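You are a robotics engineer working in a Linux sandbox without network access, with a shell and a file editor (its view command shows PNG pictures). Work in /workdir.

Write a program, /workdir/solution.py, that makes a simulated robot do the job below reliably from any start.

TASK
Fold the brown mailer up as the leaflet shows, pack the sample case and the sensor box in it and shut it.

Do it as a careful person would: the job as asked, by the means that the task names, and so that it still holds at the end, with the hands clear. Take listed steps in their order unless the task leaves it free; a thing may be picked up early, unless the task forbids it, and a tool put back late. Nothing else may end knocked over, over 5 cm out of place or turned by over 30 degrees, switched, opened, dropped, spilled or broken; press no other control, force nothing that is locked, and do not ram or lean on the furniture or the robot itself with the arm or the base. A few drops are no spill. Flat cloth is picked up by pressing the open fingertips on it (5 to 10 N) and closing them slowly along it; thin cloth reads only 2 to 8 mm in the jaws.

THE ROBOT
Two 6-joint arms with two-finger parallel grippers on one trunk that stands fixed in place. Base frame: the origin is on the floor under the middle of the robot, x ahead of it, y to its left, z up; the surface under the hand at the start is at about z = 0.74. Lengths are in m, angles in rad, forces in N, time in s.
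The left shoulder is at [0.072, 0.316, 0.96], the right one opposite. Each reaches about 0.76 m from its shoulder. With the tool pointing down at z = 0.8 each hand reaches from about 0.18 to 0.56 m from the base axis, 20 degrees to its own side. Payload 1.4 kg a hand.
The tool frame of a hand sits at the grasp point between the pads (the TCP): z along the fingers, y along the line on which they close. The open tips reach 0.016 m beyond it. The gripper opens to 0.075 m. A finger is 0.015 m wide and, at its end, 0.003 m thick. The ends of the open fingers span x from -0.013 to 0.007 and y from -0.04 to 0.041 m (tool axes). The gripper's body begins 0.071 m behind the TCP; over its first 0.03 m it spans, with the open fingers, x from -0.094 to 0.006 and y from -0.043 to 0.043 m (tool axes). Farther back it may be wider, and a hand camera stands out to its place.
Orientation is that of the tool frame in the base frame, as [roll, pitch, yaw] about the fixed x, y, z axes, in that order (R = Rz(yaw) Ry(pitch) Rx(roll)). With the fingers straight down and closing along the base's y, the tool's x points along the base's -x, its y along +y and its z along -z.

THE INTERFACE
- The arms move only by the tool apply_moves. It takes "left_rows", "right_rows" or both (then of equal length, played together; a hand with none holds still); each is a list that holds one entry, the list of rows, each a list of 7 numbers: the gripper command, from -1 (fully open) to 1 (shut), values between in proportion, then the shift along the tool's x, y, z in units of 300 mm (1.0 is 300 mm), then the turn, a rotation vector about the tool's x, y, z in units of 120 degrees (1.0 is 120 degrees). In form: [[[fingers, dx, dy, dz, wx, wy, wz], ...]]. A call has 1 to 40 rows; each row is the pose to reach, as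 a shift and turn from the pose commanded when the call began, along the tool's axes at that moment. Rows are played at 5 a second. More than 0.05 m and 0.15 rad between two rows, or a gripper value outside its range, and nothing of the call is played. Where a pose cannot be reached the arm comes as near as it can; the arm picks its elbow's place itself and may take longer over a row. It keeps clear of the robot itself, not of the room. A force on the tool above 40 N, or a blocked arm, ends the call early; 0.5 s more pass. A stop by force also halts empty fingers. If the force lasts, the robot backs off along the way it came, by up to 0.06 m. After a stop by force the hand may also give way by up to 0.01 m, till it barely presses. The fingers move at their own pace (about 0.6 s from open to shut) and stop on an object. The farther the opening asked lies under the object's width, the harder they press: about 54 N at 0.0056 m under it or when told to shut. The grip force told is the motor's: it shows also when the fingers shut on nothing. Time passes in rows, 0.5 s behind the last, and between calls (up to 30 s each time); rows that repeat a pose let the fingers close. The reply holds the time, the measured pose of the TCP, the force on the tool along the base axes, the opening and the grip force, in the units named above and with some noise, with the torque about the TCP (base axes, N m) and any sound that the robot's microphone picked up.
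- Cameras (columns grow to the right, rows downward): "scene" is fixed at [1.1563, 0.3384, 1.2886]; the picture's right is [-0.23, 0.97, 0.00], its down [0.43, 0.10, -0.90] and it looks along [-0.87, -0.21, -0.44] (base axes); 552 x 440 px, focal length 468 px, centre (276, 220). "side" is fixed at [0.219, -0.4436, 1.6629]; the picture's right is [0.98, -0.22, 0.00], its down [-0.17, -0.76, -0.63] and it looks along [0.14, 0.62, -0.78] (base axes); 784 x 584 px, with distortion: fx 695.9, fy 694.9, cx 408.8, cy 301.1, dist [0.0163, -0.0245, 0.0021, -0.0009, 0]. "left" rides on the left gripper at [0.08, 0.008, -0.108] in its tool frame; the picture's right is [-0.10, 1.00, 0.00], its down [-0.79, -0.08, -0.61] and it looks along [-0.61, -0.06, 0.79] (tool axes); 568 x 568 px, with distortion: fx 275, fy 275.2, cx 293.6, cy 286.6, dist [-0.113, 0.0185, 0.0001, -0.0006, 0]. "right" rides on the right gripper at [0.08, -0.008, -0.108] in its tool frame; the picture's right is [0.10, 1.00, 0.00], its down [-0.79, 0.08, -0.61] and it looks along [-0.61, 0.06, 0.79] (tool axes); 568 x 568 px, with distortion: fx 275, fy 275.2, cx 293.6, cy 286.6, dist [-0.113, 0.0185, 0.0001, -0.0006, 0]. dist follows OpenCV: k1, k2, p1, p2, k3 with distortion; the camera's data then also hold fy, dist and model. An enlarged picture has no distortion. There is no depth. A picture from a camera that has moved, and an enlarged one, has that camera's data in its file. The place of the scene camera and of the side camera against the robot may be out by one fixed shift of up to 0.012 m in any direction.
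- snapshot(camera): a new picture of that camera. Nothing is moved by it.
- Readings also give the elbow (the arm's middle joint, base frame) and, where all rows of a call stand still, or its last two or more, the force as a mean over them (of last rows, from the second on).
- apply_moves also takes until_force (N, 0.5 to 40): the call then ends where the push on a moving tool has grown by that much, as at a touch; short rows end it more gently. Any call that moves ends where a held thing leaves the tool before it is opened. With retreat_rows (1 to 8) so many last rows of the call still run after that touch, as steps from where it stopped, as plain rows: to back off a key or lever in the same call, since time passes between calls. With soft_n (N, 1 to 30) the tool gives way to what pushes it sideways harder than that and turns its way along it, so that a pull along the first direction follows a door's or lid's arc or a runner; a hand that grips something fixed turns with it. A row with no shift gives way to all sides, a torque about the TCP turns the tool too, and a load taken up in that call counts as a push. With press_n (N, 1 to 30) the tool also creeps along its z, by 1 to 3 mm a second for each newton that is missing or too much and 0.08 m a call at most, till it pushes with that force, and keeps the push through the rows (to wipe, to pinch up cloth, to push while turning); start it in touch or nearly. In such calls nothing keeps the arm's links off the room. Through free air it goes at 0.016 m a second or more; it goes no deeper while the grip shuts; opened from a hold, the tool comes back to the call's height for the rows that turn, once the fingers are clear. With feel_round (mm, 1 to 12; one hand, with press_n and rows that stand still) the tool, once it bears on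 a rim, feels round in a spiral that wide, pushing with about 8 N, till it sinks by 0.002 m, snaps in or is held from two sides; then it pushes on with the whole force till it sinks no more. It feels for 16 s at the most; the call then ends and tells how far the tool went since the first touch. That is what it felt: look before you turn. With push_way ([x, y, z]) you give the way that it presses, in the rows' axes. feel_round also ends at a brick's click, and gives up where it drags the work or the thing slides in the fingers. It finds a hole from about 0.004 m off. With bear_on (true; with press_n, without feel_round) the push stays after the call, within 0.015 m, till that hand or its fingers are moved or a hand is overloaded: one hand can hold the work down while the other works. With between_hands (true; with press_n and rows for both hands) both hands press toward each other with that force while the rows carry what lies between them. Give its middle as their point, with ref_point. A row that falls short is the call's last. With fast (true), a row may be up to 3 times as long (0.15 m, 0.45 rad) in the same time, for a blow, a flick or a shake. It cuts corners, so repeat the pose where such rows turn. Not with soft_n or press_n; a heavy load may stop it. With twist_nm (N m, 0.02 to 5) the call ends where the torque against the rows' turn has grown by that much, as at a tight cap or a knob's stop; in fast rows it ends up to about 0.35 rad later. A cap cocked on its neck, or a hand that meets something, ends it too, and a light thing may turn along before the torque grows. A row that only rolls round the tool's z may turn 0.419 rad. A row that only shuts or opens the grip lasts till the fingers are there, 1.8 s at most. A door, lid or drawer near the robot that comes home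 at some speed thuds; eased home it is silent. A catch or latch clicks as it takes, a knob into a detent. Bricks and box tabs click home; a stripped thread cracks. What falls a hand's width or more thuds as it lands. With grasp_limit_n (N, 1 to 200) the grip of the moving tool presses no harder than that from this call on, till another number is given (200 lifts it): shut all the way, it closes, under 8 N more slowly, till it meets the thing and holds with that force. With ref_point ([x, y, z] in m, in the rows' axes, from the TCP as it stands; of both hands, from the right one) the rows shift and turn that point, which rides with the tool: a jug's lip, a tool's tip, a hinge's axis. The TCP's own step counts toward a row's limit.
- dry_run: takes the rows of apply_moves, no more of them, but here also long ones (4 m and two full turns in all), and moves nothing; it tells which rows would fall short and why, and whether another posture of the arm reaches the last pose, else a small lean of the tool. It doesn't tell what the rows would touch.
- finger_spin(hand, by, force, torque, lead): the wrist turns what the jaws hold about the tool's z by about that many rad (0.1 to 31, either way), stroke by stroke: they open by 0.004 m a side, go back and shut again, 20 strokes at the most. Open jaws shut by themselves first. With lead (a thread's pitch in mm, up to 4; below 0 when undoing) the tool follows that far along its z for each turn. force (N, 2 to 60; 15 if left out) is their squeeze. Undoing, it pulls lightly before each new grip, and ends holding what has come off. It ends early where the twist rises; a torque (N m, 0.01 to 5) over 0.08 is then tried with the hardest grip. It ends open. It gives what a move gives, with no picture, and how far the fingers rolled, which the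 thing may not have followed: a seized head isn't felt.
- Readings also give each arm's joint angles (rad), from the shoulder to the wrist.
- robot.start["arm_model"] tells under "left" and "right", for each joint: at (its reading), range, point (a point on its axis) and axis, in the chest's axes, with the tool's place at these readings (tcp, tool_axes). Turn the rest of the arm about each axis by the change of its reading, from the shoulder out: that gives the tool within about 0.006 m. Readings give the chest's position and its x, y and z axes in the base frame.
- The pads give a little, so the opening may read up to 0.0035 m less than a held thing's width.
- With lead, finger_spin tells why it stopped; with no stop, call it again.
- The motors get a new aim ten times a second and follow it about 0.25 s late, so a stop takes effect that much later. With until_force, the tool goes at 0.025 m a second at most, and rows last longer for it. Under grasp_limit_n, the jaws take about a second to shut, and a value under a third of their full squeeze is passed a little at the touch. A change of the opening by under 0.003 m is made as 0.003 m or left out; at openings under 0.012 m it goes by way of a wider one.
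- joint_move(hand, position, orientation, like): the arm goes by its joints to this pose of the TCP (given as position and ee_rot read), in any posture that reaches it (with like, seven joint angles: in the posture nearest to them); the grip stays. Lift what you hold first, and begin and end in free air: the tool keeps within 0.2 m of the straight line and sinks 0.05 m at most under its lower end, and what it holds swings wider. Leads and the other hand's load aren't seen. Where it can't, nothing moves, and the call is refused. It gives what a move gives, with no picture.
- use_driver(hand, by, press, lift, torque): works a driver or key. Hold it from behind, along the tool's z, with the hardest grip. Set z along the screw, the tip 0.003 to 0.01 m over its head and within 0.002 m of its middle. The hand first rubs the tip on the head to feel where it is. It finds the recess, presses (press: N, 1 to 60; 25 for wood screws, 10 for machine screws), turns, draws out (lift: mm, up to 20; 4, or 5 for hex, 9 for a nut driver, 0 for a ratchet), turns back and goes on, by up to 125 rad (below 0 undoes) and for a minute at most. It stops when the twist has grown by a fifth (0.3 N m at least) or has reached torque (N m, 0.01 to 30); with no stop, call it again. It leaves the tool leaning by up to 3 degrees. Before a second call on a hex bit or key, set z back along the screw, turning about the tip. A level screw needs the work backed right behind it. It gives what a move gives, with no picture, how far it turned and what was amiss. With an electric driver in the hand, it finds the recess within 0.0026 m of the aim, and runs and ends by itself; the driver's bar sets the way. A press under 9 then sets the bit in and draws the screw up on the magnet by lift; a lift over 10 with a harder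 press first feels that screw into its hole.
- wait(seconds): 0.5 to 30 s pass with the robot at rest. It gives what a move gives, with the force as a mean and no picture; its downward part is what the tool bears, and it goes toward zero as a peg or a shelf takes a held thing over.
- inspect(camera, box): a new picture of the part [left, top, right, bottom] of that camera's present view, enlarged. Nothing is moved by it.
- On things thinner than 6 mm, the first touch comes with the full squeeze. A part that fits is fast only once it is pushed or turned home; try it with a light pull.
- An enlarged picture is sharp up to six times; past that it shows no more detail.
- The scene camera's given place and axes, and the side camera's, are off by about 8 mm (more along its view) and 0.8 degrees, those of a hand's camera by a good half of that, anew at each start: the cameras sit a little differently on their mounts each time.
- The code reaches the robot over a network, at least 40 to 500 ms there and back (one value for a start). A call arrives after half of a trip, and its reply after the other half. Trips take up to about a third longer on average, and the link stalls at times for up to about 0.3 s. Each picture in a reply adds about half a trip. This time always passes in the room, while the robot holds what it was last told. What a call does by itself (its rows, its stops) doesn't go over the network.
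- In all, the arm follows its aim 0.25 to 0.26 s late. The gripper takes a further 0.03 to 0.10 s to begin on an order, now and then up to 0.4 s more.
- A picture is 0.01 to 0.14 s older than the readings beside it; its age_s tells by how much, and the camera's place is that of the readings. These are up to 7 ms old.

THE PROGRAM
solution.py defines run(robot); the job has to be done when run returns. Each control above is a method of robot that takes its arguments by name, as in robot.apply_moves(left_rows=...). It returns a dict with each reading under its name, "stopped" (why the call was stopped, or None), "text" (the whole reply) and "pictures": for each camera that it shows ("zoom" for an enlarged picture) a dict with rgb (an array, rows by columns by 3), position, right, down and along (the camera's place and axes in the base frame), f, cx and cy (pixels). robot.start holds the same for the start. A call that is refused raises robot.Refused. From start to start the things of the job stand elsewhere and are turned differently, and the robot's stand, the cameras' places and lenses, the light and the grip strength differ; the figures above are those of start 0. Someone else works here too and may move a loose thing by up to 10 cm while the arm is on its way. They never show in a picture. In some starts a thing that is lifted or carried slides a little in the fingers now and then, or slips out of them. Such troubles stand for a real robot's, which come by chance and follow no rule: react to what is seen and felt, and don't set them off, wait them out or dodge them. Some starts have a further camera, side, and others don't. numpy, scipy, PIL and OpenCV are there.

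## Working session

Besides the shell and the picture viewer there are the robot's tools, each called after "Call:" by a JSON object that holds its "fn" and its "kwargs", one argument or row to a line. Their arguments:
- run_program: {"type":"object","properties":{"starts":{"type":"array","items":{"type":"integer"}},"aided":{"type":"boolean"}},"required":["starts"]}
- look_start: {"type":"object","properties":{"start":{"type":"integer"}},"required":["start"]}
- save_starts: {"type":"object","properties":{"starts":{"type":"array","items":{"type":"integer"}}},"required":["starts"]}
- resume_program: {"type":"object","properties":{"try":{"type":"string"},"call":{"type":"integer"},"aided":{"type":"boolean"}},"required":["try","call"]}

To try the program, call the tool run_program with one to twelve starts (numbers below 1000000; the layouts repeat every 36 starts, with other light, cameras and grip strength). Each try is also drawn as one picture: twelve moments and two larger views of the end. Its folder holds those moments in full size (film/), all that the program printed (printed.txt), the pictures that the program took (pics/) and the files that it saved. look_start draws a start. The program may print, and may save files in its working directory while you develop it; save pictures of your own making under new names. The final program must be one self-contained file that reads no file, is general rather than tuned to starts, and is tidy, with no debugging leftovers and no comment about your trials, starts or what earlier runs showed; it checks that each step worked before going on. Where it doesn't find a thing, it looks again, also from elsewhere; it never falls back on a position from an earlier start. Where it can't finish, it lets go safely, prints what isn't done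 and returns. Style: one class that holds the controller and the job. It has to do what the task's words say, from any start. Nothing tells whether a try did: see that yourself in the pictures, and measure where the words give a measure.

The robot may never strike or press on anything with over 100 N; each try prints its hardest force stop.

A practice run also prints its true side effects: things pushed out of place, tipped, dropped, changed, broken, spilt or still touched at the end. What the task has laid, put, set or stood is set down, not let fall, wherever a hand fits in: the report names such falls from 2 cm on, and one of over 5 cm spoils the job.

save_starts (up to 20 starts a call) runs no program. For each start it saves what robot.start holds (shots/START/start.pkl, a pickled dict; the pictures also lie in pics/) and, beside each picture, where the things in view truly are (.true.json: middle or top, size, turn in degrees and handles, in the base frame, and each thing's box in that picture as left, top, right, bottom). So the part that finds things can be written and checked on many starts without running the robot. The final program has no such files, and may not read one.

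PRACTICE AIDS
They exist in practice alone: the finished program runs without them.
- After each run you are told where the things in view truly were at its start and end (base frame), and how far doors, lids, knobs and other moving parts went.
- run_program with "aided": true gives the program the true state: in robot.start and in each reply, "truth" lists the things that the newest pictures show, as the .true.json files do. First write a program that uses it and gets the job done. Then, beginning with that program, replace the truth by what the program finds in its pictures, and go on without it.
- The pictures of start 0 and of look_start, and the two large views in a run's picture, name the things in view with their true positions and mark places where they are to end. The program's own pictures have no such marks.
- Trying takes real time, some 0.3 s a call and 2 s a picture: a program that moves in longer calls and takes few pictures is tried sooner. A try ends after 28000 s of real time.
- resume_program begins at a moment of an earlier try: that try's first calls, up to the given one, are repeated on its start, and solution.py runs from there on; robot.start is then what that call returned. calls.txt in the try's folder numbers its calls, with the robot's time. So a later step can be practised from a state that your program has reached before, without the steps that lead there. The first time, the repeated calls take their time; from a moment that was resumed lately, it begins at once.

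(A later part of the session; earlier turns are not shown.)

```bash
cd /workdir; cat src/e_fold.py
```

```text
    # ------------------------------------------------------------ the flat blank

    def holder(self, s, busy, line=0, aside=45):
        """A waypoint for pressing the blank down near a line y = const, with room for the other hand, or None."""
        def pressing(x, y, out, ahead, roll):
            R = lean(about(Z, s * roll) @ -X, ahead, -s * out)
            return pose(R, carried(self.box, (x, y, CARD)) + 7 * np.hypot(*R[:2, 2]) * Z - R @ TIP), 0

        def ways(waypoint):
            beyond = self.bearable(s, waypoint[0], -28 * Z)[1], 0
            return {s: [self.shifted(waypoint, 45 * Z), waypoint, beyond], -s: busy}

        spots = np.vstack([grid((-80, -45, 0, 45, 80), (-98, -45, 0, 45, 98, 165)), grid((-140, 140), (-40, 0, 40))])
        usual = -aside * s * self.box[1, :2]
        spots = [(x, y, np.linalg.norm(usual - (x, y))) for x, y in spots if abs(y - line) < 95
                 and leeway(inverse(s, pressing(x, y, 20, 0, 0)[0])) > -0.25]
        variants = sorted(itertools.product(spots, (20, 30, 10, 40, 0), (0, -15, 15, -30), (0, -45, 45)),
                          key=lambda v: v[0][2] / 4 + abs(v[1] - 20) + abs(v[2]) + abs(v[3]) / 3)
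        holds = (pressing(x, y, *rest) for (x, y, _), *rest in variants)
        return self.choose((hold for hold in holds if self.bearable(s, hold[0], -28 * Z)[0][2] < -18
                            and self.clearance(s, [self.shifted(hold, 25 * Z)], SIDE_WALLS + EARS) > 12), ways, 30)

    def bear_down(self, s, waypoint, force):
        self.travel(s, (pose(p=25 * Z) @ waypoint[0], 0))
        self.go(s, waypoint, step=6, hold=0)
        self.press(s, -force * Z)

    def ease_off(self, s, height=45):
        if self.push[s].any():
            self.press(s, NO_PUSH, hold=2)
            self.go(s, self.by(s, height * Z), hold=0)

    def prying(self, panel, flip, lean_by):
        """Waypoints of the outer of the open fingers for each phase of creasing an ear or a side wall.

        The finger lifts the card by friction on its end face, about the fold nearest to the edge. Once
        that fold has taken a set, the finger gets under the card and sweeps the whole panel over.
        """
        (hinge, edge, radius, slant, top, *_), out = CREASES[panel], panel[1] * X

        def arc(angle, radius, tilt=5, z=0, knee=0):
            (cos, sin), R = polar(angle), lean(flip * TOWARD_ROBOT, panel[1] * tilt, lean_by)
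            point = hinge + knee * out + (radius - knee) * (cos * out + sin * Z) + (z + 5 * abs(R[1, 2])) * Z
            return self.at(point, R, OPEN, TIP + np.sign(R[:, 1] @ out) * OPEN / 2 * Y)

        lift = [arc(angle, edge, knee=max(0, edge - 66)) for angle in (12, 24, 37, 50)]
        sweep = [arc(angle, radius, slant, 3 + slant / 10) for angle in np.linspace(0, top, 10)]
        return {'hover': [arc(self.value(panel) / 2, edge + 16, z=30)],
                'touch': [arc(0, edge + 12, z=12), arc(0, edge + 9, z=-1), arc(0, edge, z=-1)],
                'ease': [arc(0, edge, z=4)], 'lift': lift[:2], 'bend': lift[2:],
                'sweep': [arc(35, edge + 25), arc(15, edge + 25, slant), arc(0, edge + 15, slant, 8), *sweep],
                'leave': [*sweep[-2:4:-1], arc(50, edge + 15, slant), arc(55, edge + 30, 15, 10)]}

    def plan_crease(self, panel):
        """Hand, its phases and the other hand's hold for creasing a panel where the blank lies, or None."""
        def busy(phases):
            return [*phases['hover'], phases['touch'][-1], *phases['sweep'][:3], phases['sweep'][-1]]

        hinge = CREASES[panel][0]
        for s in sorted(SIDES, key=lambda t: np.linalg.norm(SHOULDER[t] - carried(self.box, hinge * (1.4, 1, 0)))):
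            ways = (self.prying(panel, flip, lean_by) for lean_by in (0, 10, -10, 20, -20, 30, -30) for flip in SIDES)
            phases = self.choose(ways, lambda phases: {s: busy(phases)})
            held = self.push[-s].any() and abs(self.fingertip(-s)[1] - hinge[1]) < 102
            if phases and held and self.spare({s: busy(phases), -s: [self.by(-s)]}) > 20:
                return s, phases, self.by(-s)
            hold = phases and self.holder(-s, busy(phases), hinge[1])
            if hold:
                return s, phases, hold
        return None

    def creased(self, panel):
        return self.value(panel) > 0.75 * CREASES[panel][-1]

    def pry(self, s, phases, out, force, nearer):
        """Lift a flat panel by its edge; tells whether the edge held the finger back to the end."""
        *down, edge = phases['touch']
        self.go(s, *[self.shifted(waypoint, -nearer * out) for waypoint in down], edge, step=3, hold=0)
        self.press(s, -force * out - 2 * Z)
        for phase, down, step in (('ease', 0.2, 0.7), ('lift', 0.2, 8), ('bend', 0.55, 8)):
            self.rep(s,phase)
            if self.lag(s) @ out < -11:
                return False
            self.go(s, *phases[phase], push=-force * unit(out + down * Z), step=step, hold=0)
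        self.rep(s,'pried')
        return self.lag(s) @ out > -11

    def crease(self, panel):
        """While one hand holds the blank down, lift an ear or a side wall by its edge and bend it till it stays up.

        Later tries push harder, or come down nearer to the card, as the table's edge may catch the finger.
        """
        out, (*_, least, rest) = panel[1] * X, CREASES[panel]
        for harder, nearer in ((0, 0), (1.5, 0), (1.5, 6), (3, 0), (0, 6)):
            plan = self.plan_crease(panel)
            if plan is None:
                raise RuntimeError(f'the {panel[0]} is out of reach')
            s, phases, hold = plan
            before = np.linalg.inv(self.box)
            if not (self.push[-s].any() and np.allclose(hold[0], self.aim(-s))):
                for t in SIDES:
                    self.ease_off(t)
                self.approach({s: self.shifted(*phases['hover'], 30 * Z), -s: self.shifted(hold, 25 * Z)})
                self.sight(-s)
                self.bear_down(-s, (self.box @ before @ hold[0], 0), 28)
            self.travel(s, *phases['hover'])
            self.doubt('mailer', NUDGED)
            self.sight(s)
            phases = {name: [(self.box @ before @ T, gap) for T, gap in way] for name, way in phases.items()}
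            if self.value(panel) < 10 and not self.pry(s, phases, out, least + harder, nearer):
                self.go(s, *phases['hover'], push=NO_PUSH)
                self.sight(s)
            self.go(s, *phases['sweep'][:3], push=NO_PUSH, hold=0)
            self.rep(s,'set')
            self.go(s, *phases['sweep'][3:], step=10)
            self.rep(s,'swept')
            self.go(s, *phases['leave'], step=15)
            self.expect({panel: rest}, 8)
            if panel in EARS:
                self.doubt(PANELS[panel][0], 1)
            else:
                self.believe(panel, rest, 4)
                self.expect({('ridge', panel[1]): 4.5, ('inner', panel[1]): 11}, 1.5)
            self.sight(s, {}, {panel: rest / 2}, {panel: 5})
            if self.creased(panel):
                return
        raise RuntimeError(f'the {panel[0]} does not stay up')

    def by_ear(self, ear, lean_by, flip=1, depth=35, along=35):
        """Waypoints, by the angles of the ear and its wall, for a hand that pinches an ear from its free end."""
        wall, s = ear[0].split()[0], ear[1]
        point = s * (105 + depth), (66.5 + along) * (1 if wall == 'back' else -1)
        way = np.array([-s, -1]) * polar(lean_by)

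        def pinch(angle, wall_angle=self.value(wall), gap=0, back=0):
            return self.pinching(ear, {wall: wall_angle, ear: angle}, point, way, (0, -flip), gap, back)

        return pinch

    def face(self, s, waypoint):
        """Go to a waypoint just short of the mailer, and look from there."""
        self.travel(s, waypoint)
        self.doubt('mailer', NUDGED / 2)
        return self.sight(s)

    def take(self, s, *way):
        """Bring the open fingers about a panel, and close them on it at the last waypoint."""
        self.go(s, *way[:-1], step=10, hold=0)
        self.go(s, way[-1], hold=4)
        self.rep(s,'pinch')
        self.check_pinch(s)

    def check_pinch(self, s):
        if not 0.8 < self.read_gap(s) < 5:
            raise RuntimeError('the fingers missed the card')

    def release(self, s, waypoint, gap=56, back=45):
        self.go(s, waypoint, step=10, hold=0)
        self.go(s, (waypoint[0], gap), push=NO_PUSH, hold=3)
        self.go(s, self.by(s, back=back))

    def along(self, way, poses):
        """Waypoints that keep their place on the mailer while it goes through poses."""
        return [(pose_ @ np.linalg.inv(self.box) @ T, gap) for (T, gap), pose_ in zip(way, poses)]

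    def lies_at(self, x, slack):
        """Whether the mailer lies square before the robot, x away."""
        miss = self.value('mailer') - (x, 0, -90)
        return (abs(np.r_[miss[:2], wrapped(miss[2])]) < slack * np.array([7, 12, 2.5])).all()

    def toward(self, x, count, lateness=1):
        """Poses of the mailer on its way to lying square before the robot, x away."""
        now = self.value('mailer')
        way = np.array([x - now[0], -now[1], wrapped(-90 - now[2])])
        return [planar(*now + way * (k / count) ** lateness) for k in range(1, count + 1)]

    def haul(self, ways, poses, **options):
        """Take the mailer, which the hands pinch, through poses on the table, and the hands through waypoints on it."""
        self.move({s: self.along(way, poses) for s, way in ways.items()}, **{'step': 14, 'turn': 4, **options})
        self.state[SCENE][:3] = flat(poses[-1])
        self.doubt('mailer', NUDGED * 1.5)

    def plan_haul(self, plan):
        """The ear, hand and pinch that take the blank farthest along a plan, the ear's angle, and how far."""
        offers = []
        for ear in EARS:
            raised, cramped = self.value(ear) > 50, False
            if not raised:
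                on_table = carried(self.box, CREASES[ear][0] + 65 * ear[1] * X)[0] > self.depth - 530
                s, phases, _ = on_table and self.plan_crease(ear) or (None, None, None)
                if not phases:
                    continue
                cramped = self.spare({s: phases['sweep']}) < 14
            for lean_by, angle, flip, s in itertools.product((0, 15, -15, 30, -30), (85, 65, 105), SIDES, SIDES):
                pinch = self.by_ear(ear, lean_by, flip)
                way = [[pinch(angle), pinch(75, gap=56, back=45)], [pinch(angle), pinch(angle, gap=56, back=45)]]
                if self.clearance(s, [*way[0], *way[1], pinch(75, gap=56)], SIDE_WALLS) < 3:
                    continue
                count = len([*itertools.takewhile(lambda T: self.spare(
                    {s: self.along(way[T is not plan[0]], [T, T])}) > 15, plan)])
                merit = count / (1 + 3 * cramped) - (not raised) * min(2, count / 3)
                offers.append((merit, ear, s, pinch, angle, count))
                if count == len(plan):
                    break
        offers = [offer for offer in offers if offer[-1] >= min(len(plan), 5)]
        return max(offers, key=by_score)[1:] if offers else None

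    def shoves(self, goal):
        """Pushes on the blank's rim, as the fingertip's track and the blank's poses, the most helpful first."""
        offers, items = [], placed(self.scene)
        for x, y, u, v in RIM:
            point, way = np.array([x, y, 0]), -np.array([u, v, 0])
            turn = np.cross(point - PIVOT, way)[2] / 150 ** 2
            step = pose(p=PIVOT) @ planar(*way[:2], np.degrees(turn)) @ pose(p=-PIVOT)
            step = np.linalg.matrix_power(step, int(20 / (1 + (150 * turn) ** 2)))
            poses = [self.box]
            while len(poses) < 7:
                poses.append(poses[-1] @ step)
                outline = carried(poses[-1], OUTLINE)
                if outline[:, 0].max() > self.depth - 5 or min(
                        from_things(np.c_[outline, np.zeros(len(outline))], items)[len(PANELS):]) < 12:
                    break
                track = np.array([carried(self.box, point - 20 * way), *[carried(T, point - 5 * way) for T in poses]])
                if sample(self.table, table_cell(track)).min() > 15 and len(poses) > 2:
                    offers.append((np.square(outline - carried(goal, OUTLINE)).mean(), track, poses[-1]))
        return [offer[1:] for offer in sorted(offers, key=by_score)]

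    def shove(self, goal):
        """Push the blank some way toward a pose with the shut fingertips, which trail on the table."""
        for track, after in self.shoves(goal):
            def trailing(s, tilt, roll):
                R = lean(about(Z, roll) @ unit(SHOULDER[s] - track[0]), *tilt * unit(track[-1] - track[0])[:2])
                return s, [(pose(R, point + 7 * np.hypot(*R[:2, 2]) * Z - R @ TIP), 0) for point in track]

            variants = itertools.starmap(trailing, itertools.product(SIDES, (12, 24), (0, 60, -60)))
            s, way = self.choose(variants, lambda variant: dict([variant])) or (None, None)
            if way and self.headroom(s, pose(p=30 * Z) @ way[0][0], 0) > 15:
                break
        else:
            raise RuntimeError('the blank is out of reach')
        self.retire(-s)
        self.bear_down(s, way[0], 2.5)
        self.rep(s,'down')
        self.go(s, *way[1:], step=7)
        self.rep(s,'shoved')
        self.ease_off(s)
        self.retire(s)
        place, _ = self.search('blank', [self.shoot(t) for t in SIDES], flat(after), (70, 70, 25))
        self.believe('mailer', place, (10, 10, 3))
        for t in SIDES:
            self.sight(t)

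    def place_blank(self, slack=1):
        """Bring the flat blank before the robot with its lid pointing away, leading it by a raised ear."""
        goal = np.array([self.flat_x, 0, -90])
        for _ in range(16):
            if self.lies_at(self.flat_x, slack):
                return
            slack = 1
            self.tell=False
            plan = self.slide_plan(goal)
            for t in SIDES:
                self.ease_off(t)
            offer = self.plan_haul(plan)
            if offer is None:
                self.note('shove',self.value('mailer'))
                self.shove(plan[:7][-1])
                continue
            ear, s, pinch, angle, count = offer
            self.tell=True; self.note('haul',ear,s,angle,count,len(self.slide_plan(goal)))
            if not self.creased(ear):
                self.crease(ear)
            for t in SIDES:
                self.ease_off(t)
            self.retire(-s)
            self.face(s, pinch(75, gap=56, back=45))
            self.take(s, pinch(75, gap=56), pinch(75))
            self.go(s, pinch(angle), hold=0)
            self.haul({s: [pinch(angle)] * count}, self.slide_plan(goal)[:count], hold=2)
            self.rep(s,'hauled')
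            self.release(s, pinch(angle))
            self.doubt(ear, 5)
            self.sight(s)
        raise RuntimeError('the blank does not come into place')

    def crease_blank(self):
        """Place the blank, and crease its ears."""
        self.place_blank()
        for ear in EARS:
            if not self.creased(ear):
                self.place_blank(3)
                self.crease(ear)
        for s in SIDES:
            self.ease_off(s)
```

```bash
cd /workdir; cat src/d_job.py
```

```text
    # ------------------------------------------------------------ finding things

    def attempt(self, what, act, tries=4):
        """Do a step, and after a mishap let go, find the mailer again and repeat it."""
        for tried in range(tries):
            try:
                if tried:
                    self.let_go()
                    self.find_mailer()
                return act()
            except RuntimeError as mishap:
                self.mishap(mishap)
                if tried == tries - 1:
                    raise
                print(f'Trying again to {what}: {mishap}.')

    def let_go(self):
        """Set down what is carried, open the fingers a little, draw both hands back and take them out of the way."""
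        if self.load:
            self.lift(95)
            self.park()
        for s in SIDES:
            if self.headroom(s, *self.by(s)) < 60:
                self.grip(s, max(self.gap[s], min(self.read_gap(s) + 14, OPEN)), push=NO_PUSH, grasp_limit_n=200)
                self.go(s, self.by(s, (0, 0, 15), back=50))
        for s in sorted(SIDES, key=lambda t: self.route(t, *self.rest(t, self.gap[t]))[1]):
            self.retire(s)

    def overview(self, sides=SIDES, aside=0):
        """Pictures of the whole table."""
        pictures = []
        for s in sides:
            for eye, target, roll in (((330, -400, 380), (470, -500, 0), -40), ((270, -300, 380), (380, -350, 0), 40),
                                      ((330, -200, 380), (470, 100, 0), 40), ((330, -200, 380), (470, -50, 0), -40)):
                eye, target = np.multiply(eye, (1, s, 1)), np.multiply(target, (1, s, 1))
                self.travel(s, self.viewpoint(s, eye - aside * (X / 2 + Z), target, s * roll))
                pictures.append(self.shoot(s))
            self.retire(s)
        return pictures

    def search(self, thing, pictures, middle, spread):
        table = cv2.morphologyEx(self.table, cv2.MORPH_CLOSE, np.ones((19, 19), 'u1')) if thing in ITEMS else None
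        return hunt(self.views(pictures), marks(thing, self.scene), middle, spread, table)

    def sight(self, s, *guesses, picture=None):
        """Look, and insist that the mailer is seen."""
        seen = self.look(s, *guesses, picture=picture)
        if seen['mailer'] < 0.47:
            raise RuntimeError('the mailer is not where it was')
        return seen

    def find_mailer(self):
        """Look the table over, and find where the mailer has got to and how it is folded."""
        for aside, spread in ((0, (160, 160, 60)), (60, (250, 450, 180))):
            pictures, state, cov = self.overview(aside=aside), self.state.copy(), self.cov.copy()
            place, _ = self.search('mailer', pictures, self.value('mailer'), spread)
            self.refold(pictures, [self.value('mailer'), place])
            pictures = self.clearest(pictures, self.box)[:3]
            if np.mean([self.look(picture['hand'], picture=picture)['mailer'] for picture in pictures]) > 0.55:
                return
            self.state, self.cov = state, cov
        raise RuntimeError('cannot find the mailer')

    def clearest(self, pictures, box):
        """Pictures in the order of how much they show of the blank at a pose."""
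        outline = carried(box, OUTLINE)
        return sorted(pictures, key=lambda picture: -shade(self.views([picture]), 'card', outline)[1].sum())

    def survey(self):
        """Find the flat blank, the items, and the free part of the table."""
        self.let_go()
        pictures = [picture for s in SIDES for picture in self.find_blank(s)]
        self.table = table_map(self.views(pictures), self.box)
        x, y, _ = TABLE_CELLS.transpose(2, 0, 1)
        self.depth = min(x[(self.table < 8) & (abs(y) < 150) & (x > 600)], default=900) + 4
        self.note('depth',self.depth)
        for item in ITEMS:
            self.find_item(item, pictures)

    def find_blank(self, s):
        """Find the flat blank with a hand whose flaws are not known yet, and learn them roughly."""
        for aside in (0, 40, 80):
            pictures, state, cov = self.overview([s], aside), self.state.copy(), self.cov.copy()
            place, _ = self.search('blank', pictures, (420, 50, 0), (260, 400, 180))
            self.believe('mailer', place, (30, 30, 5))
            shares = [self.look(s, picture=picture)['mailer'] for picture in self.clearest(pictures, self.box)]
            if min(shares[:2]) > 0.6:
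                self.attempt('measure the hands against the blank', lambda: self.calibrate(s))
                return pictures
            self.state, self.cov = state, cov
        raise RuntimeError('cannot find the mailer')

    def calibrate(self, s):
        """Look at the flat blank in varied postures, to learn where the hand and its camera truly are."""
        rng, middle, offers = np.random.default_rng(), carried(self.box, (0, 60, 0)), []
        for _ in range(3000):
            R = lean(np.r_[polar(rng.uniform(0, 360)), 0], rng.uniform(-35, 5), -s * rng.uniform(-10, 40))
            sight = R @ unit(TIP - self.mount[s][:3, 3] + 15 * X)
            T = pose(R, middle - sight * rng.uniform(230, 330) - R @ self.mount[s][:3, 3])
            if self.spare({s: [(T, OPEN)]}) > 24 and self.headroom(s, T, OPEN) > 30:
                offers.append((T, inverse(s, T)))
            if len(offers) == 50:
                break
        visited, pictures = [self.joints(s)], []
        while len(pictures) < min(8, len(offers)):
            T, q = max(offers, key=lambda offer: np.linalg.norm(offer[1] - visited, axis=1).min())
            self.travel(s, (T, OPEN))
            visited.append(q)
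            pictures.append(self.shoot(s))
            self.sight(s, picture=pictures[-1])
            if len(pictures) >= 3 and self.find_fingertips(s, pictures):
                self.note('calibrated',len(pictures))
                return self.retire(s)
        raise RuntimeError('the fingertips did not show')

    def find_item(self, item, pictures=()):
        for aside in (None, 0, 40, 80)[not pictures:]:
            pictures = pictures if aside is None else self.overview(aside=aside)
            place, score = self.search(item, pictures, (480, 50, 0), (350, 680, 180))
            self.note(item,place,score)
            if score > 0.55:
                return self.believe(item, (*place, 0), (6, 6, 6, 0.01))
        raise RuntimeError('cannot find the ' + item)

    # ------------------------------------------------------------ handling the items

    def grasps(self, item):
        """Ways to take an item across its width, as hand and tool pose in the item's frame, the upright first."""
        ways = grid(SIDES, SIDES, (0, 12, -12, 24, -24, 36, -36), (0, 6, -6), (0, 15, -15, 30, -30))
        for s, flip, along, across, offset in sorted(ways, key=lambda w: abs(w[2:]) @ (1, 3, 0.7)):
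            R = lean(flip * X, along, across)
            low = (ITEMS[item][1] / 2 + 10) * abs(R[2, 1]) + 6 * abs(R[2, 0])
            yield int(s), pose(R, np.array([offset, 0, max(5, 2 + low)]) - R @ TIP)

    def grasp(self, item, upright=False):
        """The best grasp within reach for an item where it lies, or None."""
        place = planar(*self.value(item))
        for s, hold in self.grasps(item):
            if upright and hold[2, 2] > -0.999:
                return None
            if all(self.reachable(s, pose(p=z * Z) @ place @ hold, OPEN, 18) for z in (0, 45)):
                return s, hold
        return None

    def still_there(self, s, item):
        """Look at an item from close by; if it has been moved, find it again."""
        before = self.value(item)
        self.doubt(item, (5, 5, 4, 0))
        if (self.look(s)[item] or 0) > 0.6:
            return np.linalg.norm(self.value(item) - before) < 12
        place, score = self.search(item, [self.shoot(s)], before[:3], (130, 130, 180))
        self.note(item,'near',place,score)
        self.believe(item, (*place, 0), (6, 6, 6, 0.01)) if score > 0.55 else self.find_item(item)
        return False

    def rake(self, item):
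        """Draw an item that lies too far off nearer, with the shut fingertips pressed on its top."""
        def room(pull):
            corners = footprint(item, pose(p=pull) @ planar(*place))
            return min(20, from_things(np.c_[corners, np.zeros((6, 2))], placed(self.scene))[:len(PANELS)].min())

        def raking(tilt, roll):
            R = lean(about(Z, roll) @ home, *tilt * home[:2])
            return [(pose(R, top + shift - R @ TIP), 0) for shift in (40 * Z, 0, pull)]

        place = self.value(item)
        top = np.r_[place[:2], ITEMS[item][2] + 4]
        s = min(SIDES, key=lambda t: np.linalg.norm(SHOULDER[t] - top))
        home = unit((SHOULDER[s] - top) * (1, 1, 0))
        pull = max((100 * about(Z, turn) @ home for turn in (0, 20, -20, 40, -40)), key=room)
        ways = itertools.starmap(raking, itertools.product((25, 35, 45, 55, 65), (90, -90)))
        way = self.choose(ways, lambda way: {s: way})
        if way is None:
            raise RuntimeError(f'the {item} is out of reach')
        self.travel(s, way[0])
        if self.still_there(s, item):
            shift = pose(p=(self.value(item) - place)[:3] * (1, 1, 0))
            self.bear_down(s, (shift @ way[1][0], 0), 4)
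            self.go(s, (shift @ way[2][0], 0), step=7)
            self.rep(s,'raked')
            self.ease_off(s)
            self.believe(item, self.value(item) + np.r_[pull, 0], (10, 10, 10, 0.01))
            self.still_there(s, item)

    def pick(self, item, upright=False):
        """Grasp an item; the load is then the hand, the item and the tool's pose in the item's frame."""
        for _ in range(6):
            way = self.grasp(item, upright) or self.grasp(item)
            if way is None:
                self.rake(item)
                continue
            s, hold = way
            if self.headroom(-s, *self.by(-s)) < 60:
                self.retire(-s)
            self.travel(s, (pose(p=45 * Z) @ planar(*self.value(item)) @ hold, OPEN))
            if self.still_there(s, item) and self.reachable(s, planar(*self.value(item)) @ hold, OPEN, 9):
                T = planar(*self.value(item)) @ hold
                self.go(s, (pose(p=28 * Z) @ T, OPEN), (T, OPEN), step=7, hold=2)
                self.grip(s, 0, hold=6, grasp_limit_n=12)
                self.rep(s,'grasp')
                if self.holds(s, item):
                    self.load = s, item, hold
                    return self.forget(item)
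                self.grip(s, OPEN, grasp_limit_n=200)
                self.go(s, self.by(s, (0, 0, 45)))
        raise RuntimeError('cannot grasp the ' + item)

    def holds(self, s, item):
        return abs(self.read_gap(s) - ITEMS[item][1]) < 6

    def carry(self, *way, **options):
        s, item, _ = self.load
        self.go(s, *[(T, 0) for T in way], **options)
        if not self.holds(s, item):
            self.unload(OPEN)
            self.go(s, self.by(s, (0, 0, 60)))
            self.retire(s)
            self.find_item(item)
            raise RuntimeError(f'the {item} slipped out')

    def lift(self, height):
        """Bring the load straight up or down to a height above the table."""
        s, _, hold = self.load
        self.carry(pose(p=(height - (self.aim(s) @ np.linalg.inv(hold))[2, 3]) * Z) @ self.aim(s), step=10)

    def unload(self, gap):
        self.grip(self.load[0], gap, hold=4, push=NO_PUSH, grasp_limit_n=200)
        self.load = None

    def slide_plan(self, goal):
        """Poses of the blank on its way to a goal; a long turn is made where the table has most room."""
        now = self.value('mailer')
        turn = wrapped(goal[2] - now[2])
        start, end = (carried(planar(*place), PIVOT)[:2] for place in (now, goal))
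        stops = [np.r_[start, now[2]], np.r_[end, now[2] + turn]]
        if abs(turn) > 35:
            middle = min(end[0], self.depth - 295), end[1]
            first = min(np.linalg.norm(middle - start) / 5, abs(turn) - 30) * np.sign(turn)
            stops[1:1] = np.r_[middle, now[2] + first], np.r_[middle, now[2] + turn - 25 * np.sign(turn)]
        path = [stops[0], *[p for a, b in zip(stops[:-1], stops[1:])
                            for p in np.linspace(a, b, int(abs((b - a) / (25, 25, 7)).max()) + 2)[1:]]]
        return [planar(*place) @ pose(p=-PIVOT) for place in path]

    def spare_place(self, item):
        """A function that tells how far a place for an item is from the mailer's way and from the table's edge."""
        outline = np.vstack([OUTLINE, grid((-200, 200), (-95, 95), [0])])
        swept = np.vstack([carried(T, outline)[:, :2] for T in self.slide_plan((self.flat_x, 0, -90))]
                          + [grid(range(260, 500, 20), (-265, 265))])

        def spare(place):
            corners = footprint(item, planar(*place))
            return np.linalg.norm(swept[:, None] - corners, axis=2).min(), sample(self.table, table_cell(corners)).min()

        return spare

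    def swing(self, s, start, end):
        """Tool poses from one to another, turning the way that the wrist allows, without a dip."""
        way = [forward(s, q)[0] for q in np.linspace(inverse(s, start), inverse(s, end), 7)]
        return [pose(T[:3, :3], p) for T, p in zip(way, np.linspace(start[:3, 3], end[:3, 3], 7))]

    def park(self):
        """Set the lifted load down out of the mailer's way, where it can be taken with an upright hand."""
        s, item, hold = self.load
        here = self.aim(s)
        up = pose(p=(here @ np.linalg.inv(hold))[2, 3] * Z)
        places = grid(range(240, 600, 20), -s * np.arange(240, 560, 15), range(0, 360, 30))
        room = np.array([*map(self.spare_place(item), places)])
        far = np.linalg.norm(places[:, :2] - SHOULDER[s][:2], axis=1)
        merit = np.minimum(np.minimum(room[:, 0], 3 * room[:, 1] - 30), 65) - np.maximum(far - 420, 0) / 2
        turned = abs(wrapped(places[:, 2] - flat(here @ np.linalg.inv(hold))[2]))
        merit -= np.linalg.norm(places[:, :2] - here[:2, 3], axis=1) / 40 + turned / 30
        for place in places[np.argsort(-merit)]:
            T = planar(*place) @ hold
            if self.reachable(s, T, 50) and all(self.reachable(s, P, 50) for P in self.swing(s, here, up @ T)[2::2]):
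                break
        self.note('park',place)
        self.carry(*self.swing(s, here, up @ T))
        self.carry(pose(p=-Z) @ T, step=5)
        self.unload(OPEN)
        self.believe(item, (*place, 0), (6, 6, 6, 0.01))
        self.go(s, self.by(s, (0, 0, 60)))
        if (self.look(s)[item] or 0) < 0.5:
            self.find_item(item)
        self.retire(s)

    def clear_away(self):
        for least, item in itertools.product((35, 15), ITEMS):
            if self.spare_place(item)(self.value(item))[0] < least or not self.grasp(item, upright=True):
                self.pick(item)
                self.lift(30)
                self.park()

    @property
    def flat_x(self):
        """How far from the robot the flat blank is worked on: its lid must stay short of what stands behind."""
        return max(np.clip(self.depth - 332, 325, 390), self.depth - 440)

    @property
    def standoff(self):
        """How much farther off the mailer must lie because the right hand reads nearer to the robot than it is."""
        T = pose(lean(-Y, -25, -15), (280, -80, 35))
        true, read = (from_body(RIGHT, balls(RIGHT, posture(RIGHT, T), OPEN)) for posture in (inverse, self.readings))
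        return np.clip(true - read + self.caution - 12, 0, 30)

    @property
    def wall_x(self):
        """How far from the robot the front wall is raised."""
        return max(390 + self.standoff, self.flat_x)

    @property
    def tray_x(self):
        """How far from the robot the side walls are rolled: the floor must lie wholly on the table."""
        return max(365 + self.standoff, self.depth - 464)

    @property
    def lid_x(self):
        """How far from the robot the lid is shut."""
        return 410 + self.standoff
```

```bash
cd /workdir; cat src/e_walls.py
```

```text
    # ------------------------------------------------------------ the walls

    def crank(self, wall, goal, x=None):
        """With the right hand on its ear, turn the front or back wall up to an angle, bringing the mailer to x.

        The lower the ear lies, the more upright and the farther out the fingers come in, to miss the side wall.
        The mailer is moved late, when the lid has risen clear of what stands behind it.
        """
        def way(pinch):
            return [pinch(*angles) for angles in np.linspace(start, (ear_to, goal), 9)[1:]]

        def poses():
            return self.toward(x, 8, 3) if x else [self.box] * 8

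        def entry(pinch, back):
            low = np.clip(66 - self.value(ear), 0, 22)
            return self.shifted(pinch(ear_from + low, start[1], 56, back), low * np.array([1.6, 0, -0.4]))

        ear, (ear_from, ear_to, *spot) = (wall + ' ear', RIGHT), (80, 73, 38, 35) if goal < 70 else (75, 91, 30, 43)
        start = ear_from, self.value(wall)
        pinches = [self.by_ear(ear, lean_by, 1, *spot) for lean_by in range(-40, 60, 3)]
        pinches = [pinch for pinch in pinches if from_table(pinch(ear_to, goal)[0]) > 6]
        pinch = self.choose(pinches, lambda pinch: {RIGHT: [
            entry(pinch, 30 if wall == 'front' else 18), entry(pinch, 0), pinch(*start),
            *self.along(way(pinch), poses())[3::4]]}, np.inf)
        if pinch is None and goal > 80 and start[1] < 26:
            self.crease_wall(wall, 76)
            return self.crank(wall, goal, x)
        if pinch is None:
            raise RuntimeError(f'the {wall} wall is out of reach')
        self.face(RIGHT, entry(pinch, 30))
        self.take(RIGHT, entry(pinch, 0), pinch(*start, 44), pinch(*start))
        self.haul({RIGHT: way(pinch)}, poses(), push={RIGHT: -5 * Z}, late=True, step=8)
        self.rep(RIGHT,'top')
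        self.expect({wall: goal}, 4)
        return pinch

    def crease_wall(self, wall, goal, x=None):
        """Bend the front or back wall up so that it stays raised, and leave the mailer at x."""
        rest = 0.55 * goal - (10 if wall == 'back' else 5)
        if x:
            if self.value(wall) > 0.6 * rest and abs(self.value('mailer')[0] - x) < 12:
                return
            self.retire(LEFT)
        pinch = self.crank(wall, goal, x)
        self.go(RIGHT, *[pinch(*angles) for angles in np.linspace((73, goal), (85, rest), 4)[1:3]], step=10, hold=0)
        self.release(RIGHT, pinch(85, rest + 2), back=30)
        self.expect({wall: rest}, 4)
        self.expect({(wall + ' ear', RIGHT): 64})
        self.retire(RIGHT)
        self.sight(RIGHT, {}, {wall: 0})
        if self.value(wall) < 0.6 * rest:
            raise RuntimeError(f'the {wall} wall does not stay up')

    def level(self):
        """Press down the floor of a blank that has tipped onto its lid, and bend the lid up too far to tip it again."""
        pinch = self.by_ear(('back ear', RIGHT), 20)
        hold = self.holder(LEFT, [pinch(75), pinch(91, 88)], line=-98)
        if hold is None:
            raise RuntimeError('the blank is out of reach')
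        self.travel(LEFT, self.shifted(hold, 110 * Z))
        self.go(LEFT, hold, step=4, hold=0)
        self.press(LEFT, -12 * Z, hold=6)
        self.rep(LEFT,'level'); self.note(self.fingertip(LEFT))
        self.believe('tilt', 0, 0.01)
        self.doubt('mailer', NUDGED)
        self.crease_wall('back', 82)
        self.ease_off(LEFT, 90)

    def raise_front(self):
        """Get a finger under the front wall, sweep it up, pinch it, and so bring the mailer to its place."""
        def arc(angle, radius, tilt, z):
            (cos, sin), (ahead, out) = polar(angle), polar(tilt)
            R = frame((-0.27, out, -ahead), X)
            return self.at((72, -66.5 - radius * cos, radius * sin + z), R, OPEN, TIP - np.sign(R[1, 1]) * OPEN / 2 * Y)

        def pinch(angle, gap=0):
            waypoint = self.pinching('front', {'front': angle}, (72, -99.5), (-0.27, 1), (1, 0), gap)
            return self.shifted(waypoint, folded('front', {'front': angle})[:3, 2] * max(gap / 2 - 1.5, 0))

        def entry():
            if self.value('front') > 35:
                return (arc(35, 80, 10, 50), arc(35, 78, 25, 15), arc(30, 70, 25, 2), arc(28, 55, 25, 2),
                        arc(25, 45, 25, 2))
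            return arc(0, 72, 10, 70), arc(0, 72, 25, 25), arc(0, 70, 25, 6), arc(0, 55, 25, 6), arc(10, 50, 25, 4)

        hold = self.holder(LEFT, [entry()[2], arc(65, 42, 25, 2), pinch(93)], aside=0)
        if hold is None:
            raise RuntimeError('the front wall is out of reach')
        self.approach({LEFT: self.shifted(hold, 25 * Z), RIGHT: entry()[0]})
        self.bear_down(LEFT, hold, 25)
        self.doubt('mailer', NUDGED / 2)
        self.sight(RIGHT)
        self.go(RIGHT, *entry()[1:3], step=12, hold=0)
        self.go(RIGHT, *entry()[3:], step=6, hold=0)
        self.go(RIGHT, arc(25, 42, 25, 2), arc(35, 42, 25, 2), step=6, push=(0, 3, 3), hold=0)
        self.peek(RIGHT,'swept')
        self.go(RIGHT, *[arc(angle, 42, 25, 2) for angle in (45, 55, 65)], step=6, push=(0, 5, 2.5))
        self.peek(RIGHT,'swept')
        self.go(RIGHT, *[pinch(65, gap) for gap in (60, 45, 30, 15, 0)], step=4, hold=3)
        self.peek(RIGHT,'pinch')
        self.check_pinch(RIGHT)
        self.go(RIGHT, *map(pinch, (75, 85, 93)), step=6, push=(0, 2, -6))
        self.peek(RIGHT,'up')
        self.trim[RIGHT] = self.lag(RIGHT) * Z
        self.go(RIGHT, pinch(97), push=-3 * Z)
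        self.ease_off(LEFT, 90)
        self.expect({'front': 92}, 3)
        self.expect({('front ear', s): 84 for s in SIDES})
        self.haul({RIGHT: [pinch(97)] * 2}, self.toward(self.tray_x, 2), step=8)
        self.peek(RIGHT,'hauled')
        self.settle(RIGHT, (1, 1, 0), 18)
        self.go(RIGHT, pinch(97), push=-10 * Z, hold=3)
        self.peek(RIGHT,'hauled')

    def straddle(self, s, height=0, roll=0, gap=68):
        """The waypoint at which the slanted edges of the open fingers lie across the top of a side of the mailer."""
        R = about(X, roll) @ lean(-s * X, 30 * s)
        edge = np.array([-28, -np.sign(R[1, 1]) * (gap / 2 + 2), -11])
        return self.at((107 * s, -gap / 2 - 2, 60 + height), R, gap, edge)

    def check_raised(self, s):
        if self.value(('outer', s)) < 20:
            raise RuntimeError(f'the {NAME[s]} side wall has been pressed flat')

    def stand_walls(self):
        """Stand the front and back walls up; the left hand keeps them so by bearing on their ears.

        It comes down from inside, the way that the side wall under it yields. At the end it spreads
        its fingers a little, so that the walls don't lean into the way of the other side wall.
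        """
        self.raise_front()
        self.travel(LEFT, self.straddle(LEFT, 70, 14))
        self.sight(LEFT)
        self.check_raised(LEFT)
        self.go(LEFT, self.shifted(self.straddle(LEFT, 42, 14), 40 * X), hold=0)
        self.go(LEFT, self.straddle(LEFT, 12, 14), step=8)
        self.rep(LEFT,'over')
        self.settle(LEFT, (1, 1, 0))
        self.go(LEFT, self.straddle(LEFT, 0, 14), step=4, hold=0)
        self.press(LEFT, -12 * Z)
        self.rep(LEFT,'press')
        self.grip(RIGHT, 50, push=NO_PUSH)
        self.go(RIGHT, self.by(RIGHT, (25, 0, 70)))
        self.doubt('front', 4)
        self.crank('back', 91)
        self.go(LEFT, self.straddle(LEFT), turn=2.3, push=-24 * Z, hold=3)
        self.rep(LEFT,'both')
        self.grip(RIGHT, 24, hold=4, push=NO_PUSH)
        self.go(RIGHT, self.by(RIGHT, (0, -5, 50)), self.at((125, -10, 150), lean(TOWARD_ROBOT, 10, -20), 24), step=15)
        self.grip(LEFT, OPEN)
        self.expect({'front': 89, 'back': 90}, 2)
        self.expect({ear: 84 for ear in EARS})
        self.balance_walls()

    def balance_walls(self):
        """Check the walls that the left hand keeps up, and roll it toward one that leans out."""
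        roll = 0
        for tried in range(3):
            for panel in TOP:
                self.doubt(panel, 3)
            self.sight(RIGHT)
            front, back = self.value('front'), self.value('back')
            self.note('WALLS',front,back,roll)
            if not 70 < min(front, back) < 85 or abs(back - front) < 3 or tried == 2:
                break
            roll += np.clip((back - front) / 3.5, -3, 3)
            self.go(LEFT, self.straddle(LEFT, 0, roll, OPEN), turn=2.3, hold=3)
            self.expect({'front': (front + back) / 2, 'back': (front + back) / 2}, 4)
        if min(front, back) < 80:
            raise RuntimeError('the walls do not stand')

    def astride(self, s, x, z, tilt, gap):
        """The waypoint that has the inner fingertip at x, z over a side of the mailer, the wrist tilted outward."""
        R = frame((-s * polar(tilt)[1], 0.34, -polar(tilt)[0]), TOWARD_ROBOT)
        return self.at((s * x, -12, z), R, gap, TIP - np.sign(s * R[0, 1]) * gap / 2 * Y)

    def rolled(self, s):
        """Whether a side wall has been rolled before and has kept its bend."""
        return self.value(('ridge', s)) + self.value(('inner', s)) > 50

    def roll_side(self, s):
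        """Turn a side wall up and roll its inner half over the ears; a slanted finger presses the ridge down."""
        def finger(*where):
            return self.astride(s, *where)

        def on_wall(outer, fold, tilt, gap, off=1):
            x, _, z = carried(folded(('inner', s), side_wall(s, outer, fold)), (198 * s, 0, -off))
            return finger(s * x, z, tilt, gap)

        self.face(s, finger(215, 170, 20, 45))
        self.check_raised(s)
        if not self.rolled(s):
            self.go(s, finger(225, 90, 42, 45), step=30, hold=0)
            self.go(s, on_wall(max(35, self.value(('outer', s))), 7, 42, 45, 8), step=15, hold=0)
            self.go(s, on_wall(65, 10, 42, 45), on_wall(80, 14, 45, 48), on_wall(91, 20, 48, 50), step=8)
            self.rep(s,'upright')
            self.go(s, *[on_wall(91, fold, 55, 52) for fold in (28, 36, 45)], step=6, push=(-3 * s, 0, -4))
        else:
            self.go(s, finger(125, 140, 42, OPEN), finger(118, 85, 42, OPEN), hold=0)
            self.go(s, finger(95, 86, 42, OPEN), finger(56, 102, 42, OPEN), step=8)
            self.peek(s,'upright')
            self.go(s, finger(80, 70, 55, 56), step=6, push=(-3 * s, 0, -2))
        self.peek(s,'level')
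        self.go(s, finger(86, 60, 58, 52), step=4, push=(-3 * s, 0, -5), hold=0)
        self.press(s, (-4 * s, 0, -14))
        self.peek(s,'ridge')
        self.go(s, finger(86, 57, 30, 44), finger(86, 48, 5, 36), step=5, push=(-s, 0, -5), hold=0)
        self.peek(s,'past')
        self.go(s, finger(84, 26, 0, 39), step=4, push=-4 * Z)
        self.rep(s,'deep')

    def push_tabs(self, s):
        """Squeeze a rolled side wall together, and bear down with a grip so light that the pads drag its tabs home."""
        self.go(s, self.astride(s, 89, 26, 0, 31), self.astride(s, 93, 26, 0, 23), self.astride(s, 105, 26, 0, 0),
                step=30, hold=5, push=NO_PUSH)
        for _ in range(4):
            self.grip(s, 0, hold=5, grasp_limit_n=16)
            self.note('grip',self.read_gap(s),self.reply[NAME[s]+'_finger_force'])
            if self.read_gap(s) < 9.8 and self.reply[NAME[s] + '_finger_force'] < 25:
                break
            self.grip(s, self.read_gap(s) + 5, hold=2, grasp_limit_n=200)
            self.grip(s, 0, hold=5)
        self.heard, height = '', self.fingertip(s)[2]
        for force, squeeze in ((24, 16), (34, 16), (34, 10)):
            if 'click' not in self.heard and self.fingertip(s)[2] > height - 12:
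                self.go(s, self.by(s), push=(4 * s, force / 4, -force), hold=5, grasp_limit_n=squeeze)
                self.peek(s,force); self.note(self.reply[NAME[s]+'_force'],self.reply[NAME[s]+'_finger_force'],self.fingertip(s)[2])
        self.go(s, self.astride(s, 105, self.fingertip(s)[2], 0, 0), push=NO_PUSH, hold=2)
        self.grip(s, 30, grasp_limit_n=200)
        self.go(s, self.astride(s, 90, 95, 0, 30), hold=0)

    def seat(self, s):
        """Bear down on a rolled side wall, which presses its tabs home and holds the mailer."""
        self.travel(s, self.straddle(s, 40, gap=64), self.straddle(s, 22, gap=64))
        self.go(s, self.straddle(s, 8, gap=64), step=5, hold=0)
        self.press(s, -26 * Z, hold=4)
        self.peek(s,'seat'); self.note(self.reply[NAME[s]+'_force'])

    def unseat(self, s):
        self.press(s, NO_PUSH)
        self.go(s, self.by(s, (0, -10, 50)), self.by(s, (40 * s, -20, 100)))

    def latched(self, s):
        """Whether a side wall stays up by itself; it and what it holds then count as fixed."""
        if min(self.value(('outer', s)), self.value('front'), self.value('back')) > 80:
            held = {name: angle for name, angle in TRAY.items() if name[-1] != -s}
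            self.locked.update(held)
            self.expect(held, 0.5)
        return ('outer', s) in self.locked

    def latch(self, s):
        """Roll a side wall in and lock it, while the other hand holds the mailer."""
        for _ in range(3):
            self.roll_side(s)
            self.push_tabs(s)
            self.expect(side_wall(s, 90, 90), 3)
            self.expect({(ear, s): 90 for ear in ('front ear', 'back ear')}, 1)
            for panel in TOP:
                self.doubt(panel, 2)
            self.seat(s)
            self.unseat(s)
            self.sight(s, {}, side_wall(s, 48, 54))
            if self.latched(s):
                return
        raise RuntimeError(f'the {NAME[s]} side wall does not stay locked')

    def fold_tray(self):
        """Stand the front and back walls up, and lock the side walls over their ears."""
        if not self.latched(RIGHT):
            if self.value('tilt') > 8:
                self.level()
            if self.value('front') < 35:
                if not self.lies_at(self.wall_x, 10):
                    self.place_blank()
                self.crease_wall('back', 63, self.wall_x)
                self.crease_wall('front', 42, self.wall_x)
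            elif not self.lies_at(self.wall_x, 2):
                self.crease_wall('back', 88, self.wall_x)
            for s in SIDES:
                if self.value(('outer', s)) < 30 and not self.rolled(s):
                    self.crease(('outer', s))
            for s in SIDES:
                self.ease_off(s)
            self.stand_walls()
            self.latch(RIGHT)
        if not self.latched(LEFT):
            self.seat(RIGHT)
            self.press(RIGHT, -17 * Z)
            if self.push[LEFT].any():
                self.unseat(LEFT)
            self.latch(LEFT)
            self.unseat(RIGHT)
```

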